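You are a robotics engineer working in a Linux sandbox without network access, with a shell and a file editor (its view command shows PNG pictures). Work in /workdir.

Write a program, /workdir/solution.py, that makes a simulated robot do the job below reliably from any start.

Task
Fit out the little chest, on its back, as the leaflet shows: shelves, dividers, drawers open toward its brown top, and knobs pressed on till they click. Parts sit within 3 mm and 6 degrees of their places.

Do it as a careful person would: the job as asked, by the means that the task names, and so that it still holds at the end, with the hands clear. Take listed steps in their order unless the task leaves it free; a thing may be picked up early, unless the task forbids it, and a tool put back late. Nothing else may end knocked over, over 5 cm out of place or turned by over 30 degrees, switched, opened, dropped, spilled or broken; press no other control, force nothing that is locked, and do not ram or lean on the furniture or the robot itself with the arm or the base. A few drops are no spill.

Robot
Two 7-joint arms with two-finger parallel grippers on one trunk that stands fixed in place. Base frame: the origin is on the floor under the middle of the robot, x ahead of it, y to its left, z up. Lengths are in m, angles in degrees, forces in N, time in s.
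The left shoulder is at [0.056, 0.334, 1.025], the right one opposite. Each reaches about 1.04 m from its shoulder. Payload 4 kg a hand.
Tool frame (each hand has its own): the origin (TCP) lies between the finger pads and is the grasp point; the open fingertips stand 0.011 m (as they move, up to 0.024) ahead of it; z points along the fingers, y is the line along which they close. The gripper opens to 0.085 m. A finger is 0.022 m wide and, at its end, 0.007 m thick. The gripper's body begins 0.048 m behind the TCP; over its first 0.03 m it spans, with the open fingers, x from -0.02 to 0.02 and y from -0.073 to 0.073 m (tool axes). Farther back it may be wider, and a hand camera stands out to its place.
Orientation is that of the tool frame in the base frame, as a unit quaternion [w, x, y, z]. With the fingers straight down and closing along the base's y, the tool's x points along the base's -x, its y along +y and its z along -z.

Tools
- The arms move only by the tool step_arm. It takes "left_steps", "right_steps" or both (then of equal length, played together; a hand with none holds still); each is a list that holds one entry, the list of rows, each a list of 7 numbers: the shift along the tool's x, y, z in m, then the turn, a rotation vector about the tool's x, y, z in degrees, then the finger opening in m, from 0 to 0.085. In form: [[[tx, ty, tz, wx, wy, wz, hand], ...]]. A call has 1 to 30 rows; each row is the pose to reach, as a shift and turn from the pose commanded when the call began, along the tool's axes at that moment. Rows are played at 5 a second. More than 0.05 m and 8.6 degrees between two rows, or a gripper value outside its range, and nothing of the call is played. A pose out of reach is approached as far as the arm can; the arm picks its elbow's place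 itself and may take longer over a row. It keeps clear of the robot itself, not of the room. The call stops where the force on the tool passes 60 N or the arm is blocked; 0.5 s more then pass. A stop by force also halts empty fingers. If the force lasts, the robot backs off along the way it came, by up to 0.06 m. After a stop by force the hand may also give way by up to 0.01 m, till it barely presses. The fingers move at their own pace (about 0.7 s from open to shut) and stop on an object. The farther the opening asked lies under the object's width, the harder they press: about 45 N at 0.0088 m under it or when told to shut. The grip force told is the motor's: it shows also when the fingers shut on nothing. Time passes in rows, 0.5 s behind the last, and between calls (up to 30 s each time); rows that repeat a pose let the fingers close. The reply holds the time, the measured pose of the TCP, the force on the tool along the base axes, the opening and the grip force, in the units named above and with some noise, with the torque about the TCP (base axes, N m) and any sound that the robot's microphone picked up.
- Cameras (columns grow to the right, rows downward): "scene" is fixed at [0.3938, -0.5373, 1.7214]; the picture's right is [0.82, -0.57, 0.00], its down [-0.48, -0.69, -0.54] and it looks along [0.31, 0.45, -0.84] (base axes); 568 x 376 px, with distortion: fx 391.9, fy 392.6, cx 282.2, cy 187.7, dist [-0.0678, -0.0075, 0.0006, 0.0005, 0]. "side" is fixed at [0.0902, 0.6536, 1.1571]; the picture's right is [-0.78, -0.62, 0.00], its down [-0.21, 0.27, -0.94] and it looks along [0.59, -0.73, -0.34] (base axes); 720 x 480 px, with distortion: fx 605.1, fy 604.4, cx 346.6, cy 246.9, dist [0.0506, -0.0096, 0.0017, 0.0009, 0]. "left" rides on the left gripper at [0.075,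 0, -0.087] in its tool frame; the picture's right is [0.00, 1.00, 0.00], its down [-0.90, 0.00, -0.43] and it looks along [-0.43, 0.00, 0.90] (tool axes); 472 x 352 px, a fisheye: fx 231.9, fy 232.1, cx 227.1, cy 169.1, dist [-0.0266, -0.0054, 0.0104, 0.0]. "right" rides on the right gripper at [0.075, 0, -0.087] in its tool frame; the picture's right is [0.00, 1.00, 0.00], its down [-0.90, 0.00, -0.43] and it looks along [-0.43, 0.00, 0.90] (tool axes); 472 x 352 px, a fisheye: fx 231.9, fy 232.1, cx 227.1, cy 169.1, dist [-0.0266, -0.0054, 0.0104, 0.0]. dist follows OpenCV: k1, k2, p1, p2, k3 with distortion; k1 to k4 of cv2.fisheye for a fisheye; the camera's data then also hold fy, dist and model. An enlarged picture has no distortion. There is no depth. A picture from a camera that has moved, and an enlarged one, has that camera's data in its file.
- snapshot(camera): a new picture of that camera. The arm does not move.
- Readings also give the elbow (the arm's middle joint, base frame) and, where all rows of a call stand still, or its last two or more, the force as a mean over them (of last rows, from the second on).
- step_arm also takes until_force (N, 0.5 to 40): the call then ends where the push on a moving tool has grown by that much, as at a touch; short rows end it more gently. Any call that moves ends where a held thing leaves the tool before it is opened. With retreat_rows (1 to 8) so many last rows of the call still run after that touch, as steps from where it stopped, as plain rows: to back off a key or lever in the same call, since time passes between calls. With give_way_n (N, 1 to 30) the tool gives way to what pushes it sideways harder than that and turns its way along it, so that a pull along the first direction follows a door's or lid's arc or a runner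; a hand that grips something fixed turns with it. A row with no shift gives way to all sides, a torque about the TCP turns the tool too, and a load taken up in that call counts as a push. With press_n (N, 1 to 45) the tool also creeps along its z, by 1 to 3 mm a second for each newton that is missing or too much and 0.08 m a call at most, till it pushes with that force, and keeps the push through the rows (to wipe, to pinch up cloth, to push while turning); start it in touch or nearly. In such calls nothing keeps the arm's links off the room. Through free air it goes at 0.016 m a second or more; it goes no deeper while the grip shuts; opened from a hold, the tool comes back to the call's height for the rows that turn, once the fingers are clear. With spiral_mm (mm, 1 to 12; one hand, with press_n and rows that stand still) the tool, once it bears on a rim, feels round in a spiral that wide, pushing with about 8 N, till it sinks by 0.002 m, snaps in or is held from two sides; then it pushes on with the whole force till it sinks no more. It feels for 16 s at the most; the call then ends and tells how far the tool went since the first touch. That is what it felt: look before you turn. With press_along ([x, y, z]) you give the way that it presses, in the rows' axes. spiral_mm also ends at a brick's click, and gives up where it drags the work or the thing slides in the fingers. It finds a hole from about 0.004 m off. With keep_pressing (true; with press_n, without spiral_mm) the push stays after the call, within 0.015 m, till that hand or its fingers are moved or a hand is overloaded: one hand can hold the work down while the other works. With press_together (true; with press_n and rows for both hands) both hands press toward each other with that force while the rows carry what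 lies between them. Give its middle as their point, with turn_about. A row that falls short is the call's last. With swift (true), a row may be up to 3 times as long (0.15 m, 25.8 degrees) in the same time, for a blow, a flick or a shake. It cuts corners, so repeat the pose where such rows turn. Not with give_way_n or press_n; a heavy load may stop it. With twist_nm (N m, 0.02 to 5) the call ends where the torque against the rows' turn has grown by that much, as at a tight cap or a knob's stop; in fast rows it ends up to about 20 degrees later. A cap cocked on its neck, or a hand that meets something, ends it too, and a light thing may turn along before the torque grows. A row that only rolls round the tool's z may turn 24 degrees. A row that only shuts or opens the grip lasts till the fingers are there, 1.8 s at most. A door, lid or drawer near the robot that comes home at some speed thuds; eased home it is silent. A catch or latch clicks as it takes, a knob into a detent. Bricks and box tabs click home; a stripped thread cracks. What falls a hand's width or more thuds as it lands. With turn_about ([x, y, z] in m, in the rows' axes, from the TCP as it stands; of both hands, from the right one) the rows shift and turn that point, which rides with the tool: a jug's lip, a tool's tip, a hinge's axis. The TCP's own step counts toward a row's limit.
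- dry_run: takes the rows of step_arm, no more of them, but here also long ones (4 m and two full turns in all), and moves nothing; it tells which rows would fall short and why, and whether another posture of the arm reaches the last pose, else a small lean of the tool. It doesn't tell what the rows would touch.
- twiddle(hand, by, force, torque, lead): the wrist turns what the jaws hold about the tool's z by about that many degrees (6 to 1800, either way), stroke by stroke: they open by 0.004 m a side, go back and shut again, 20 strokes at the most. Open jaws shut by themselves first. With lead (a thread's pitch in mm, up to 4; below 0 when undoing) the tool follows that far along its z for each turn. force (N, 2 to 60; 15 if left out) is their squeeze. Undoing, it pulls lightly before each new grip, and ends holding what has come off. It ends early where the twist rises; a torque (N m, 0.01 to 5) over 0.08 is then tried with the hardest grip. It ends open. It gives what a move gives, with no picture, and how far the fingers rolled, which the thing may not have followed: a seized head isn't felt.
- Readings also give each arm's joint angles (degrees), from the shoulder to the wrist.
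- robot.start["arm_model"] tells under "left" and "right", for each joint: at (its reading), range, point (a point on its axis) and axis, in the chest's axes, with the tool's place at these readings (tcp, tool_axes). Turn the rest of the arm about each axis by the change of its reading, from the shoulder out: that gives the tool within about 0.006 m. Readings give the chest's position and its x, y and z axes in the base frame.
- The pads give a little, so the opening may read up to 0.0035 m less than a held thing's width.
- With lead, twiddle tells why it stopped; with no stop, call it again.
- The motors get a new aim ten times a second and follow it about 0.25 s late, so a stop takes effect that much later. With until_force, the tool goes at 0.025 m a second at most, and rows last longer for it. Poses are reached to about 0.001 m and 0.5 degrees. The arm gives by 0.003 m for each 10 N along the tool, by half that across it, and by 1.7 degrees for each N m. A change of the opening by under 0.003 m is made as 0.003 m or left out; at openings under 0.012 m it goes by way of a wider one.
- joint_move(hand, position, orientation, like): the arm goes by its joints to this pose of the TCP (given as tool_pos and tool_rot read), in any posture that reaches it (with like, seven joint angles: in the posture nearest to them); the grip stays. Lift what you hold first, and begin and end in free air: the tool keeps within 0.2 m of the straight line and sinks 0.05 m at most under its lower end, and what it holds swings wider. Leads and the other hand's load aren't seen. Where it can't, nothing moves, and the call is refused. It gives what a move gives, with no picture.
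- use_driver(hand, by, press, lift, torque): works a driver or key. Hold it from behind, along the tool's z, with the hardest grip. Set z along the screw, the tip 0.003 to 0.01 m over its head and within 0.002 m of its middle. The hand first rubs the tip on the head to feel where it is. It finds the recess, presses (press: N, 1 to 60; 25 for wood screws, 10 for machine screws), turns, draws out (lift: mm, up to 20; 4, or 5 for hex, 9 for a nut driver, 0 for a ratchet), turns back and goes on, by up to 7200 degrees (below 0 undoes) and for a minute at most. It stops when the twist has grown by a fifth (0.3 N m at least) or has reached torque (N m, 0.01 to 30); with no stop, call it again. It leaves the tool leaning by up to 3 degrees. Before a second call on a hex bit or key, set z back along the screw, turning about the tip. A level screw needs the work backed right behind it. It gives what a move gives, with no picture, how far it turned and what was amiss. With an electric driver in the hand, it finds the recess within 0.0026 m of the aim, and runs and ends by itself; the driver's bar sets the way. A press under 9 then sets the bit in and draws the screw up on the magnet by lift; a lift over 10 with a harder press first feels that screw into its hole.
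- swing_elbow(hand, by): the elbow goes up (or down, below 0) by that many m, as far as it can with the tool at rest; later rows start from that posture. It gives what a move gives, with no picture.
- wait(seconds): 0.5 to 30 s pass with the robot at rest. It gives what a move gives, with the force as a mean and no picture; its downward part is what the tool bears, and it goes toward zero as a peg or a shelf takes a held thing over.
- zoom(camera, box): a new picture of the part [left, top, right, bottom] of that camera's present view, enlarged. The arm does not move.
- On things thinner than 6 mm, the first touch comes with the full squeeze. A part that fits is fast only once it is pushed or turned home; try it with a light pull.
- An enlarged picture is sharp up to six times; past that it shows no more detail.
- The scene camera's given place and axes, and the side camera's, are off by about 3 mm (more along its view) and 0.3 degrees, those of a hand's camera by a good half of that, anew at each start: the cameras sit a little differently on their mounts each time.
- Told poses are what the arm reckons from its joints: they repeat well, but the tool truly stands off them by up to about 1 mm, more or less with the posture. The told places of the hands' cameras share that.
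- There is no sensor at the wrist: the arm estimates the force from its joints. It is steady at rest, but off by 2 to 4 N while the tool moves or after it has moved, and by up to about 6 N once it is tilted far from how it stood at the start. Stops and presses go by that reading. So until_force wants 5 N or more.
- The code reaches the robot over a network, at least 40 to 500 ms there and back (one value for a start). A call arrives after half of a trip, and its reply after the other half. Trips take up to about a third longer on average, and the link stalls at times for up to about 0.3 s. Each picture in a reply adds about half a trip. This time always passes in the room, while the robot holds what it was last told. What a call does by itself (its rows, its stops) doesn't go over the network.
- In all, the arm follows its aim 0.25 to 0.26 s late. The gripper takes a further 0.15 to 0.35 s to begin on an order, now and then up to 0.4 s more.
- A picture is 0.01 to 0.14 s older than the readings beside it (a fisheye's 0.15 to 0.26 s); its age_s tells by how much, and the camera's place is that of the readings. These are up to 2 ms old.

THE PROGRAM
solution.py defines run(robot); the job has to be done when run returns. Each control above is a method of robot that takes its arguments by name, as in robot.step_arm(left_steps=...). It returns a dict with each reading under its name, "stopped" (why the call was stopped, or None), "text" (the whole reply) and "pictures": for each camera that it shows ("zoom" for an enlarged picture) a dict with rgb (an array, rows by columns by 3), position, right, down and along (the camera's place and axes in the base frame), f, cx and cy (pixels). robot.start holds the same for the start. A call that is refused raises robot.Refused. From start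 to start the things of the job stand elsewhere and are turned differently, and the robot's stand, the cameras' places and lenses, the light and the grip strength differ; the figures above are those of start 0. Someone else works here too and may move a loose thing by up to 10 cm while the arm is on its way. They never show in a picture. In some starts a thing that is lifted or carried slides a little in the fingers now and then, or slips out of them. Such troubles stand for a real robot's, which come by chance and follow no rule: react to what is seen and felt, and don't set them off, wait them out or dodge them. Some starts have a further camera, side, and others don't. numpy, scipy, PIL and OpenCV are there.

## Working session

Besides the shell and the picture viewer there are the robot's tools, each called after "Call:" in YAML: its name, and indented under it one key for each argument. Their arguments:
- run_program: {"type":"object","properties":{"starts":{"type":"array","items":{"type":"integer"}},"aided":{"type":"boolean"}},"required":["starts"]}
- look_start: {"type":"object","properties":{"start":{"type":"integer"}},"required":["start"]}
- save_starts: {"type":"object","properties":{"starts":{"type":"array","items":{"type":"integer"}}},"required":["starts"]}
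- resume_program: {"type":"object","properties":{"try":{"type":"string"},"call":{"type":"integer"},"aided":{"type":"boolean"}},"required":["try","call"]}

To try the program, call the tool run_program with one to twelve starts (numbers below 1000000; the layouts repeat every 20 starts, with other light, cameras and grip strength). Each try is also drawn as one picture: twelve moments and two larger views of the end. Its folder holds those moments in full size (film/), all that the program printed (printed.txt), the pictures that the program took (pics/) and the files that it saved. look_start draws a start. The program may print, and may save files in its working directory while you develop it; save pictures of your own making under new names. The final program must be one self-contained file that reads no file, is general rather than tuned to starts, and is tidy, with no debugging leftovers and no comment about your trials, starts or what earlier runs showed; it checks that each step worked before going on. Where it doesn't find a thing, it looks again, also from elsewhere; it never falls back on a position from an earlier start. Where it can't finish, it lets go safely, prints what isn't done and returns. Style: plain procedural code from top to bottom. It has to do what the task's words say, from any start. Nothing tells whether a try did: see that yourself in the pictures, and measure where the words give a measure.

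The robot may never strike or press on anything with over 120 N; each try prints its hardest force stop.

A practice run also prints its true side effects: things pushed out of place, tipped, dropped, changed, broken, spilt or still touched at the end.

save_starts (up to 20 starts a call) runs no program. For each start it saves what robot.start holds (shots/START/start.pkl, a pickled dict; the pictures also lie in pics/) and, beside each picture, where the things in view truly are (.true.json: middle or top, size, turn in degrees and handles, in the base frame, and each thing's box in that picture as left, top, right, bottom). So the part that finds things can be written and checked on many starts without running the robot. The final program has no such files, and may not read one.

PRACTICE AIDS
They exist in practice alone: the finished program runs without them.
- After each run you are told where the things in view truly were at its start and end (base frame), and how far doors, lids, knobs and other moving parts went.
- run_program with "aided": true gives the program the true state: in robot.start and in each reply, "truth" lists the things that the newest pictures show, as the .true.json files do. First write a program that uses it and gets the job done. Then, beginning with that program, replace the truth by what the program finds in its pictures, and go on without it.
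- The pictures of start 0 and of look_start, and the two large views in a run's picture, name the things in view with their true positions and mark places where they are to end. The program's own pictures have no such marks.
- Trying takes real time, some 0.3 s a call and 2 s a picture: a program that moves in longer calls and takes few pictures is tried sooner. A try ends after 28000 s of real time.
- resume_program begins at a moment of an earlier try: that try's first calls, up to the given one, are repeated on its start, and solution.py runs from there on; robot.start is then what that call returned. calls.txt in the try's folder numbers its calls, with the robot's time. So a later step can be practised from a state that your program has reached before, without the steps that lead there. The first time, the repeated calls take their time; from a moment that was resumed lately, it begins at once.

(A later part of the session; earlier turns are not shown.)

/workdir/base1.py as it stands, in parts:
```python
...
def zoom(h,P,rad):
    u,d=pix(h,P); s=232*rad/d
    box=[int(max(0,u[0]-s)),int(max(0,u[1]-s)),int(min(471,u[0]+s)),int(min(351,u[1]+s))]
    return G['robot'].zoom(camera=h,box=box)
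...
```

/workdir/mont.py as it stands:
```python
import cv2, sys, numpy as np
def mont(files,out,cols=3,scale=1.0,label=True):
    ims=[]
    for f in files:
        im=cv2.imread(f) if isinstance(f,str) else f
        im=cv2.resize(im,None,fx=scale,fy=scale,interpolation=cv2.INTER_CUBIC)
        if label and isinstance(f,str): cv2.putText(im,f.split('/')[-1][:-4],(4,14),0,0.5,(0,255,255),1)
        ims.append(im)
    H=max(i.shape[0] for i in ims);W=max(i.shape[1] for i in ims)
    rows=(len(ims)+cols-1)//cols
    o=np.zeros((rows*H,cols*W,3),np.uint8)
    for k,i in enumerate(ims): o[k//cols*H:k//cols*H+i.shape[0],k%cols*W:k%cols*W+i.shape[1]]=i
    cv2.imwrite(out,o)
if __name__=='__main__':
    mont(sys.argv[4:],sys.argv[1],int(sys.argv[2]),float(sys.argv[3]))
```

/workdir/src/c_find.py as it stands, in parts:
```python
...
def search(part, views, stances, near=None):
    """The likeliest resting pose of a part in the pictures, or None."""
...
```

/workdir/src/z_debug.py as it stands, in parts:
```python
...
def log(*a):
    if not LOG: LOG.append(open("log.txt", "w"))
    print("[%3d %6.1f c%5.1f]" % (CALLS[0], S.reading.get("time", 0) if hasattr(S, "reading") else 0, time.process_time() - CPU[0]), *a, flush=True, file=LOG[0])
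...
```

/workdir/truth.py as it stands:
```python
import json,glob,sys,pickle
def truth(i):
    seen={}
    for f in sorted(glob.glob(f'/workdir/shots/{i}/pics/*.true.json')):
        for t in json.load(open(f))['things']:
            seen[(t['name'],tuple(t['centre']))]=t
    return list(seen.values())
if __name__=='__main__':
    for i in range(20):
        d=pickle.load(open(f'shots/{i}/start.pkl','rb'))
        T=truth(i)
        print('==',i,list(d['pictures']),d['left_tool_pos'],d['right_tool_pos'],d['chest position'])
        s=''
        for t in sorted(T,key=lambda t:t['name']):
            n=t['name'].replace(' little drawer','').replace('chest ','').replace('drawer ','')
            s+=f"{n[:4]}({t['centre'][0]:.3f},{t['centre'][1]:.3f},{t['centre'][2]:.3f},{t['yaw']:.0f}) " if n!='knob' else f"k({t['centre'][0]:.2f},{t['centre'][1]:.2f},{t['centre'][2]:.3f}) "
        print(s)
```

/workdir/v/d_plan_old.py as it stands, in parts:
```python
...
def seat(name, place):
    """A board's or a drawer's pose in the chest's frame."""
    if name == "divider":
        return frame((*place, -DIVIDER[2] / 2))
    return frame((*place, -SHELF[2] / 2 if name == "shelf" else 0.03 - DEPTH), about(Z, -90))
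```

View /workdir/v/a.png

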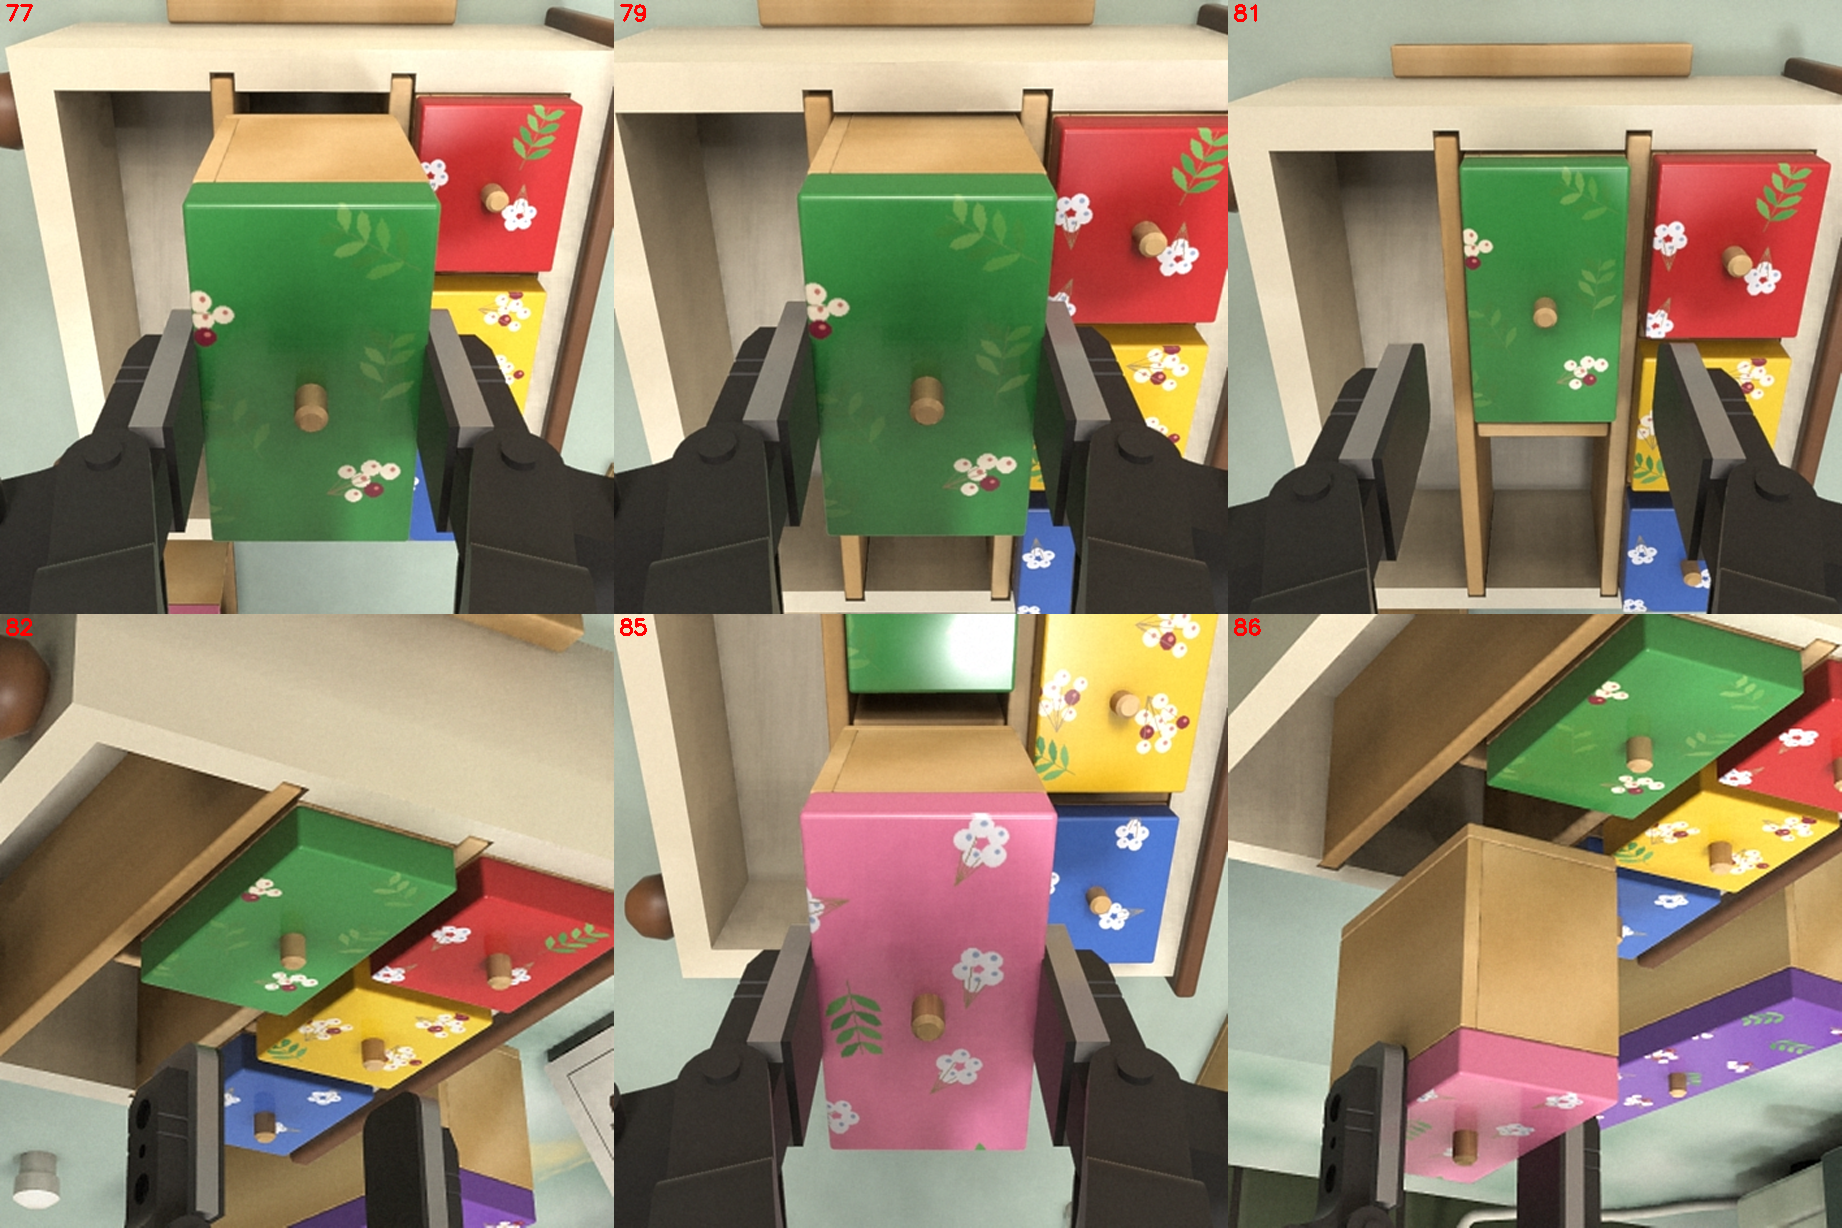

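```bash
cd /workdir && cat > lg.py <<'E'
import sys,re
# short digest of a run's log
for run in sys.argv[1:]:
    L=open(f'/workdir/runs/{run}/log.txt').read().split('\n'); out=[]; pecks=0; cur=''
    for l in L:
        m=re.match(r'\[ *(\d+) +([\d.]+) c *([\d.]+)\] (.*)',l)
        if not m: continue
        n,t,c,s=m.groups(); w=s.split()
        if w[0]=='.':
            e=re.search(r"\[(['\"].*['\"])\]$",s)
            if e:
                x=e.group(1)
                if x=="'heard: snap'": cur+=' snap'
                elif 'heard' in x or 'left the' in x or 'reach' in x or 'block' in x or 'until_force' not in s: cur+=f' <{n}:{x[:70]}>'
                else: cur+=' s'
            continue
        if w[0]=='stock':
            if w[2]=='None': cur+=f' no-{w[1]}'
        elif w[0]=='inspect': cur+=' i' if w[2]!='None' else f' i-None@{n}'
        elif w[0]=='JOB': cur+=f' {w[1][:3]}@{n}:'+(w[2][0]+w[5]+'t'+w[7]+('>>' if w[8]=='STAGE' else '') if len(w)>4 else w[2])
        elif w[0]=='take':
            if float(w[3])<.6: cur+=f' take{w[3]}'
        elif w[0]=='hold':
            v=[abs(float(x)) for x in re.findall(r'-?\d+\.\d+',s)]
            if v[0]<.6 or max(v[1:4])>2.6 or max(v[4:])>1.5: cur+=f' hold@{n}'+s[s.index('backing')+7:]
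        elif w[0]=='chest':
            if len(w)>3 and w[2]=='backing' and float(w[3])<.55: cur+=f' chest{w[1][0]}{w[3]}'
        elif w[0]=='host':
            if float(w[3])<.6: cur+=f' host{w[3]}'
        elif w[0]=='peck': cur+='.' if cur.endswith('.') else ' .'
        elif w[0]=='inside': cur+=' in'
        elif w[0]=='seated?':
            v=[float(x) for x in re.findall(r'-?\d+\.\d*',s)]
            if abs(v[2])>1.3 or max(v[6:] or [0])<.6: cur+=f' seat@{n}(z{v[2]} b{max(v[6:] or [0])})'
        elif w[0]=='DONE': out.append(cur); cur=''
        elif w[0]=='lean':
            if abs(float(w[1]))>2 or float(w[3])<.55: cur+=f' lean{w[1]}/{w[3]}'
        else: cur+=f' {s[:70]}@{n}'
    out.append(cur)
    plain=re.compile(r'^ i \w+@\d+:[lr]w\d+t\d+,\d+ \.( in( \.)?| snap)( s)*$')
    print('==',run,'done',len(out)-1,'t',t,'cpu',c)
    for o in out:
        if o and not plain.match(o): print('  ',o[:int(__import__('os').environ.get('W',420))])
E
python3 lg.py 007_start0 007_start6 007_start13 007_start16; grep stock runs/007_start6/log.txt | cut -c20-100
```

```text
== 007_start0 done 17 t 882.4 cpu 84.6
    <3:'left hand out of reach, approached as far as the arm can: row 1'> i she@24:lw6t9,8 . in
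    i red@132:rw42t16,16>> hold@141 0.64 (0.65 1.15 2.53 | -0.17 -1.75 -0.05) i red@148:lw48t9,8 . in
    i blu@190:rw48t8,8 <197:'right hand out of reach, approached as far as the arm can: row 1'> . in seat@209(z1.93 b0.7)
    i pur@251:rw6t35,35>> i pur@265:rw42t1,0 . in
    i kno@367:lw18t7,8 take0.58 <375:'left hand out of reach, approached as far as the arm can: row 1'> . snap
    i kno@410:lw18t8,8 chestr0.00 . snap chestr0.00 chestr0.00 chestr0.00
== 007_start6 done 9 t 1269.7 cpu 88.8
    <21:'right hand out of reach, approached as far as the arm can: row 1'> i she@25:lw6t0,0 <33:'left hand out of reach, approached as far as the arm can: row 1'> . in
    i-None@178 i i blu@182:rw42t0,0 . in
    i pin@223:rw42t0,0 <230:'right hand out of reach, approached as far as the arm can: row 1'> .............................. i pin@280:rw42t7,0 hold@289 0.78 (-2.11 -0.73 0.50 | 0.29 1.52 -0.13) .............................. i pin@336:rw42t0,0 .............................. i pin@392:rw42t0,0 .............................. i pin@448:rw42t1,0 .............................. i-None@504 i i i pin@510:rw42t0,0 ...........
== 007_start13 done 9 t 1285.1 cpu 85.4
    <3:'right hand out of reach, approached as far as the arm can: row 1'> no-yellow i she@25:lw6t1,0 <32:'left hand out of reach, approached as far as the arm can: row 1'> . in
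    i red@141:rw42t0,0 hold@150 0.74 (3.75 0.36 -1.07 | -0.22 0.09 0.03) . in
    <192:'right hand out of reach, approached as far as the arm can: row 1'> i blu@194:rw42t0,0 . in
    i gre@214:rw42t0,0 <215:'right hand out of reach, approached as far as the arm can: row 1'> <222:'right hand out of reach, approached as far as the arm can: row 1'> . in
    i pin@236:rw42t1,0 .............................. i pin@292:rw42t0,0 hold@301 0.76 (2.75 0.49 -0.47 | -0.03 -0.18 -0.21) .............................. i pin@348:rw42t8,0 take0.47 hold@357 0.76 (-1.37 0.80 0.90 | 0.38 6.12 0.01) .............................. hold@398 0.82 (-2.74 1.14 0.87 | 0.09 0.14 -0.14) i pin@404:rw42t1,0 .............................. s i pin@460:rw42t1,0 .............................. hold@51
== 007_start16 done 6 t 1405.8 cpu 87.4
    <3:'right hand out of reach, approached as far as the arm can: row 1'> i she@25:lw6t1,0 <32:'left hand out of reach, approached as far as the arm can: row 1'> . in
    i red@140:rw48t1,0>> i red@156:rw48t65,25>> <171:'right hand out of reach, approached as far as the arm can: row 1'> i red@174:rw42t0,0 . in
    i yel@196:rw48t8,8 .............................. i yel@256:rw42t0,0 .............................. i yel@315:rw42t0,0 .............................. i yel@371:rw42t0,0 .............................. i yel@427:rw42t0,0 .............................. i yel@483:rw42t0,0 .............................. i yel@539:rw42t0,0 .............................. i yel@595:rw42t1,0 .............................. i yel@651:rw42t1,0 
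 stock shelf [715.4 244.6 792.9] [-0.3  0.1 89.9]
 stock shelf [664.9 258.2 793.3] [ 0.3 -0.4 90.2]
 stock divider [590.2 190.  795.6] [  0.    0.  179.6]
 stock divider [590.2 144.6 795.7] [-0.8  0.3 -0.5]
 stock divider [590.  235.1 795.7] [-0.2 -0.3 -0.3]
 stock red [ 581.8 -284.9  799.3] [  0.2   0.2 -31.7]
 stock yellow [641.9 383.4 799.9] [-0.5  0.4 30.6]
 stock blue [ 614.9 -170.1  799.1] [-0.4  0.3  0.2]
 stock green [ 704.7 -369.9  799.1] [ -0.    0.2 -67. ]
 stock pink [ 520.  -184.9  799.6] [  0.2   0.1 -90. ]
 stock purple [ 734.6 -193.5  799.5] [   0.    -0.4 -100.3]
 stock knob [ 665.1 -293.8  776.9] [174.   -4.2   0.4]
 stock knob [ 442.4 -292.6  776.8] [-177.3    5.7    0.3]
 stock knob [561.4 293.  777.7] [-0.9 -0.6  0. ]
 stock knob [489.3 248.9 777.6] [-2.8 -0.4  0. ]
 stock knob [584.6 399.4 778.1] [ 3.  -2.6 -0.1]
 stock knob [441.9 188.2 781.6] [168.9  14.   -2.7]
```

```bash
cd /workdir && f(){ awk -v a=$2 -v b=$3 '{n=substr($0,2,3)+0} n>=a && n<=b' runs/$1/log.txt | sed 's/ M \[[^]]*\]//' | cut -c1-${4:-230}; }; f 007_start6 174 182; f 007_start6 31 35;f 007_start6 229 231; f 007_start13 1 4; f 007_start13 191 193; f 007_start13 214 217;  f 007_start0 408 422 150
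```

```text
[174  279.8 c 55.2]    . view 64 right f1616
[174  279.8 c 55.2]    chest left backing 0.89 (0.05 0.11 0.18 | 0.00 -0.00 0.01)
[174  279.8 c 55.3]    chest right backing 0.95 (-0.45 0.36 1.38 | 0.05 -0.03 0.01)
[174  279.8 c 55.5]    seated? yellow (-0.01 -0.06 0.94 | 0.28 0.04 0.26) [0.81 0.51 0.36 0.45]
[174  279.8 c 55.5] DONE yellow
[175  287.0 c 55.6]    . l n30 [0.429 0.283 0.999] err [-0.1  0.4 -0.4] 0.1 F [-1.1, 0.5, -1.6] w85.1 q [30, 115, -32, 57, -65] ey0.32   
[176  288.5 c 55.6]    . l n5 [0.41  0.31  1.011] err [0.5 0.1 0.4] 0.2 F [-1.4, -1.3, -1.6] w85.1 q [34, 116, -33, 61, -79] ey0.33   
[177  290.7 c 55.6]    . r n8 [ 0.615 -0.188  0.938] err [ 0.1  0.4 -0.6] 0.3 F [0.5, 2.1, -2.4] w85.1 q [7, 74, -26, 68, -81] ey-0.30   
[178  290.7 c 55.6]    . view 65 right f678
[178  290.7 c 56.2] inspect blue None [(0.25, 0.27), (0.28, 0.17), (0.35, 0.07), (0.31, 0.15), (0.2, 0.14), (0.29, 0.16)]
[179  293.5 c 56.3]    . r n7 [ 0.556 -0.193  1.031] err [-0.1  0.2  0.2] 0.1 F [0.9, 1.7, -0.4] w85.1 q [6, 88, -8, 58, -68] ey-0.29   
[180  293.5 c 56.3]    . view 66 right f306
[180  293.5 c 57.2] inspect blue [ 614.8 -170.2  800.2] [-0.4  0.4 -0.2] [(0.79, 0.97), (0.88, 0.93), (0.6, 0.76), (0.44, 0.28), (0.46, 0.2), (0.53, 0.3)]
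[181  297.5 c 57.3]    . r n12 [ 0.561 -0.105  0.912] err [ 0.2  0.3 -0.4] 0.1 F [0.2, 2.3, -2.0] w85.1 q [4, 70, 27, 76, -45] ey-0.13   
[182  297.5 c 57.3]    . view 67 right f660
[182  297.5 c 58.2] inspect blue [ 614.2 -170.1  799.9] [-0.5  0.  -0.1] [(0.83, 1.01), (0.6, 0.93), (0.66, 0.84), (0.32, 0.15), (0.36, 0.16), (0.31, 0.21)]
[182  297.5 c 58.3] JOB blue right cost 0.9 w42 tilt 0,0 seat [628.9 -55.9 810.2] [  0.   0. -90.]
[ 31   98.0 c 43.7]    . l n1 [0.665 0.246 0.828] err [-0.3  0.4 -0.2] 0.1 F [0.7, 0.8, -0.5] w6.1 q [-36, 64, 33, 67, 62] ey0.39 T  
[ 32   99.4 c 43.7]    . l n4 [0.665 0.246 0.844] err [0.4 0.3 0.3] 0.1 F [-0.6, 0.1, -1.7] w6.1 q [-37, 63, 32, 69, 62] ey0.39   
[ 33  101.1 c 43.7]    . l n0 [0.665 0.246 0.844] err [0.3 0.2 0. ] 0.1 F [-1.0, -0.4, -1.2] w6.1 q [-10, 63, 8, 65, 76] ey0.32  {'swing': 1} ['left hand out of reach, approached as far as the arm can: row 1']
[ 34  103.9 c 43.8]    . l n11 [0.555 0.001 0.909] err [-0.8 -0.  -0.6] 0.1 F [0.2, 0.7, -2.5] w6.1 q [-11, 64, 8, 71, 51] ey0.19   
[ 35  106.1 c 43.8]    . r n8 [ 0.41 -0.31  1.01] err [0.  0.1 0. ] 0.2 F [0.5, 2.4, -0.7] w85.1 q [15, 116, -32, 60, -81] ey-0.34   
[229  365.2 c 63.1]    . r n4 [ 0.52  -0.185  0.853] err [ 0.2 -0.1  0.1] 0.1 F [1.4, 3.4, -0.9] w41.6 q [-36, 94, 28, 54, 48] ey-0.36   
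[230  366.6 c 63.1]    . r n0 [ 0.52  -0.185  0.853] err [0.  0.1 0.1] 0.1 F [-0.4, 2.0, -1.9] w41.6 q [-20, 94, 16, 50, 58] ey-0.32  {'swing': 1} ['right hand out of reach, approached as far as the arm can: row 1']
[231  369.1 c 63.2]    . r n9 [ 0.58  -0.043  0.917] err [-0.4 -0.1 -0.6] 0.4 F [0.1, 2.5, -2.8] w41.6 q [-20, 63, 15, 72, 51] ey-0.24   
[  1    2.4 c  0.1]    . l n9 [0.572 0.053 1.095] err [-0.  -0.   0.1] 0.3 F [0.7, -0.1, 1.3] w85.1 q [-19, 63, 5, 74, 102] ey0.29   
[  2    2.4 c  0.1]    . view 0 left f251
[  3    5.2 c  0.9]    . r n0 [ 0.487 -0.242  1.03 ] err [0.  0.  0.1] 0.0 F [1.1, 1.5, 0.3] w85.1 q [-34, 86, 12, 75, 156] ey-0.37  {'swing': 1} ['right hand out of reach, approached as far as the arm can: row 1']
[  4   11.7 c  1.0]    . r n30 [ 0.425 -0.372  1.016] err [ 0.4 -0.4 -0.3] 0.3 F [0.1, 2.1, -0.9] w85.1 q [4, 107, -23, 64, -11] ey-0.35   
[191  325.2 c 55.3]    . view 68 left f1665
[191  325.2 c 55.4]    chest right backing 0.89 (0.11 0.10 0.09 | -0.00 -0.00 0.01)
[191  325.2 c 55.4]    chest left backing 0.83 (-0.27 0.28 -0.23 | -0.01 -0.02 -0.00)
[191  325.2 c 55.6]    seated? yellow (-0.44 0.60 0.73 | 0.65 -0.52 0.60) [0.79 0.52 0.43 0.37]
[191  325.2 c 55.6] DONE yellow
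[192  328.0 c 55.7]    . r n0 [ 0.629 -0.103  0.894] err [-0.   0.1  0.4] 0.1 F [1.5, 1.2, 0.7] w48.6 q [-8, 64, -1, 66, 70] ey-0.26  {'swing': 1} ['right hand out of reach, approached as far as the arm can: row 1']
[193  329.7 c 55.7]    . r n6 [ 0.617 -0.251  0.938] err [0.7 0.2 1.2] 0.2 F [0.8, 1.4, 0.3] w85.1 q [2, 65, 17, 77, 67] ey-0.24   
[214  356.4 c 57.9]    . view 77 right f614
[214  356.4 c 59.0] inspect green [ 631.6 -440.2  800.4] [  -0.4   -0.  -112.3] [(0.81, 1.02), (0.92, 1.0), (0.81, 1.02), (0.23, 0.19), (0.23, 0.21), (0.34, 0.29)]
[214  356.4 c 59.1] JOB green right cost 1.3 w42 tilt 0,0 seat [580.2 -59.1 810.9] [ -0.    0.  -90.1]
[215  360.0 c 59.1]    . r n0 [ 0.558 -0.373  0.908] err [ 0.3 -0.7  0.2] 0.0 F [0.6, 0.7, -0.4] w85.1 q [30, 118, 32, 16, -99] ey-0.24  {'swing': 1} ['right hand out of reach, approached as far as the arm can: row 1']
[216  364.9 c 59.2]    . r n22 [ 0.631 -0.44   0.868] err [-0.4  0.4 -0.1] 0.3 F [0.5, -0.1, 0.3] w55.1 q [-37, 69, 30, 69, 58] ey-0.49   
[217  364.9 c 59.2]    . view 78 right f575
[217  364.9 c 59.2] take green backing 0.85 moved (-0.09 -0.03 -0.68 | 0.35 0.17 0.11) flat True
[408  675.1 c 78.0]    . l n1 [0.689 0.038 0.907] err [ 0.1 -0.3 -0. ] 0.0 F [0.9, 1.8, -0.4] w39.9 q [5, 46, -2, 71, -8] ey0.18   
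[408  675.1 c 78.0] DONE knob
[409  677.9 c 78.1]    . l n10 [0.632 0.338 0.899] err [ 0.2  0.  -0.6] 0.3 F [0.7, -0.9, 0.3] w84.8 q [1, 55, 14, 85, 49] ey0.29   
[410  677.9 c 78.1]    . view 133 left f1090
[410  677.9 c 78.4] inspect knob [629.7 341.4 777.9] [ 1.5 -0.7 -0. ] [(0.48, 0.79), (0.72, 0.76), (0.24, 0.54), (0.4, 0.52), (0.45, 0.58), (0.36, 0.6
[410  677.9 c 79.0] JOB knob left cost 0.5 w18 tilt 8,8 seat [729.5  55.  849.7] [  0.   -0.  164.9]
[411  681.3 c 79.1]    . l n8 [0.627 0.343 0.829] err [0.4 0.3 0.3] 0.2 F [0.3, 0.3, 0.7] w31.5 q [-2, 87, -1, 42, 34] ey0.36   
[412  681.3 c 79.1]    . view 134 left f1170
[412  681.3 c 79.1] take knob backing 0.64 moved (0.31 -0.13 0.67 | 1.70 0.16 0.21) flat True
[413  682.3 c 79.1]    . l n1 [0.627 0.343 0.817] err [0.1 0.2 0.1] 0.1 F [1.0, 0.5, 1.2] w31.5 q [-3, 86, -3, 42, 35] ey0.37   
[414  684.0 c 79.1]    . l n5 [0.627 0.343 0.798] err [ 0.2 -0.5 -0.8] 0.1 F [-0.1, 0.7, -0.2] w31.5 q [-3, 87, -3, 40, 35] ey0.37  {'until_force': 10
[415  685.2 c 79.1]    . l n1 [0.627 0.343 0.798] err [ 0.2 -0.2 -0.6] 0.1 F [-0.2, 0.8, 0.1] w17.6 q [-3, 87, -3, 40, 35] ey0.37 T  
[416  686.6 c 79.1]    . l n4 [0.627 0.342 0.815] err [ 0.2 -0.5  0.1] 0.1 F [-0.7, 1.2, 0.6] w17.6 q [-3, 86, -2, 42, 35] ey0.37   
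[417  689.3 c 79.1]    . l n10 [0.727 0.055 0.897] err [-0.6 -0.3 -0.7] 0.2 F [-1.3, 1.0, -0.5] w17.6 q [6, 35, -5, 76, -5] ey0.18   
[418  689.3 c 79.2]    . view 135 left f550
[419  689.3 c 79.2]    . view 136 right f1604
[419  689.3 c 79.2]    chest left backing 0.92 (0.49 0.85 -0.04 | 0.00 0.00 -0.06)
[419  689.3 c 79.3]    chest right backing 0.00 (0.00 0.00 0.00 | 0.00 0.00 0.00)
[419  689.3 c 79.3]    hold knob backing 0.79 (-0.76 0.19 0.89 | 0.01 0.88 0.00)
[419  689.3 c 79.3]    host red backing 0.78 [ 0.3 -0.4  1.8]
[420  692.1 c 79.4]    . l n8 [0.728 0.056 0.874] err [ 0.7  0.2 -0.8] 0.2 F [1.2, 0.3, 1.5] w17.6 q [6, 35, -5, 76, -5] ey0.18 T  
[420  692.1 c 79.4]    peck [0. 0. 0.] reached [-0.53 -0.39 -0.8  -0.1  -0.19  0.08]
[421  694.8 c 79.4]    . l n10 [0.729 0.056 0.871] err [ 1.1 -0.1  9.1] 0.4 F [-2.6, 0.9, 10.3] w17.6 q [6, 36, -5, 74, -5] ey0.18 T {'until_force': 1
[422  696.4 c 79.4]    . l n5 [0.729 0.056 0.871] err [ 1.4 -0.3 14. ] 0.5 F [-5.4, 2.2, 16.5] w17.6 q [6, 36, -5, 74, -5] ey0.18 T {'until_force': 26
```

```bash
cd /workdir && python3 - <<'E'
from dev import *
import glob
def im(run,i):
    files=sorted(glob.glob(f'/workdir/runs/{run}/pics/*zoom.png'),key=lambda f:int(f.split('/')[-1].split('_')[0]))
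    return cv2.imread(files[i])
mont([im('007_start6',65),im('007_start6',67),im('007_start0',135),im('007_start0',136),im('007_start0',130),im('007_start0',133)],'v/a.png',3)
E
grep -n " \. r " runs/007_start0/log.txt | awk -F'[][]' '$2+0>360 && $2+0<460' | cut -c1-200
```

```text
590:[361  594.0 c 75.5]    . r n17 [ 0.688 -0.038  0.886] err [0.4 0.5 8.4] 0.2 F [-4.6, -0.2, 11.6] M [-0.6, 0.3, 0.1] w0.0 q [-4, 48, 3, 68, 3] ey-0.20 T {'until_force': 16} 
591:[362  595.6 c 75.5]    . r n5 [ 0.688 -0.038  0.885] err [ 0.5  0.5 13.3] 0.1 F [-4.3, 0.3, 16.8] M [-0.53, 0.42, -0.06] w0.0 q [-5, 48, 3, 68, 3] ey-0.20 T {'until_force': 26} 
592:[363  597.2 c 75.5]    . r n5 [ 0.689 -0.038  0.885] err [ 0.6  0.6 18.2] 0.2 F [-6.5, -0.8, 22.7] M [-0.58, 0.53, -0.05] w0.0 q [-5, 48, 3, 68, 3] ey-0.20 T {'until_force': 36} 
593:[364  599.3 c 75.5]    . r n7 [ 0.688 -0.039  0.907] err [-0.  -0.   0.2] 0.2 F [0.8, 0.4, 0.0] M [-0.21, 0.47, 0.04] w0.0 q [-5, 45, 3, 72, 3] ey-0.20   
594:[365  600.7 c 75.5]    . r n1 [ 0.688 -0.039  0.907] err [-0.1 -0.  -0.1] 0.1 F [0.7, 0.3, 0.0] M [-0.2, 0.45, 0.05] w39.9 q [-5, 45, 3, 72, 3] ey-0.20   
607:[374  620.2 c 76.9]    . r n24 [ 0.511 -0.311  1.011] err [0.9 0.2 0.2] 0.3 F [0.4, -0.1, 1.5] M [-0.27, 0.45, 0.0] w84.8 q [18, 101, -36, 63, -83] ey-0.34   
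```

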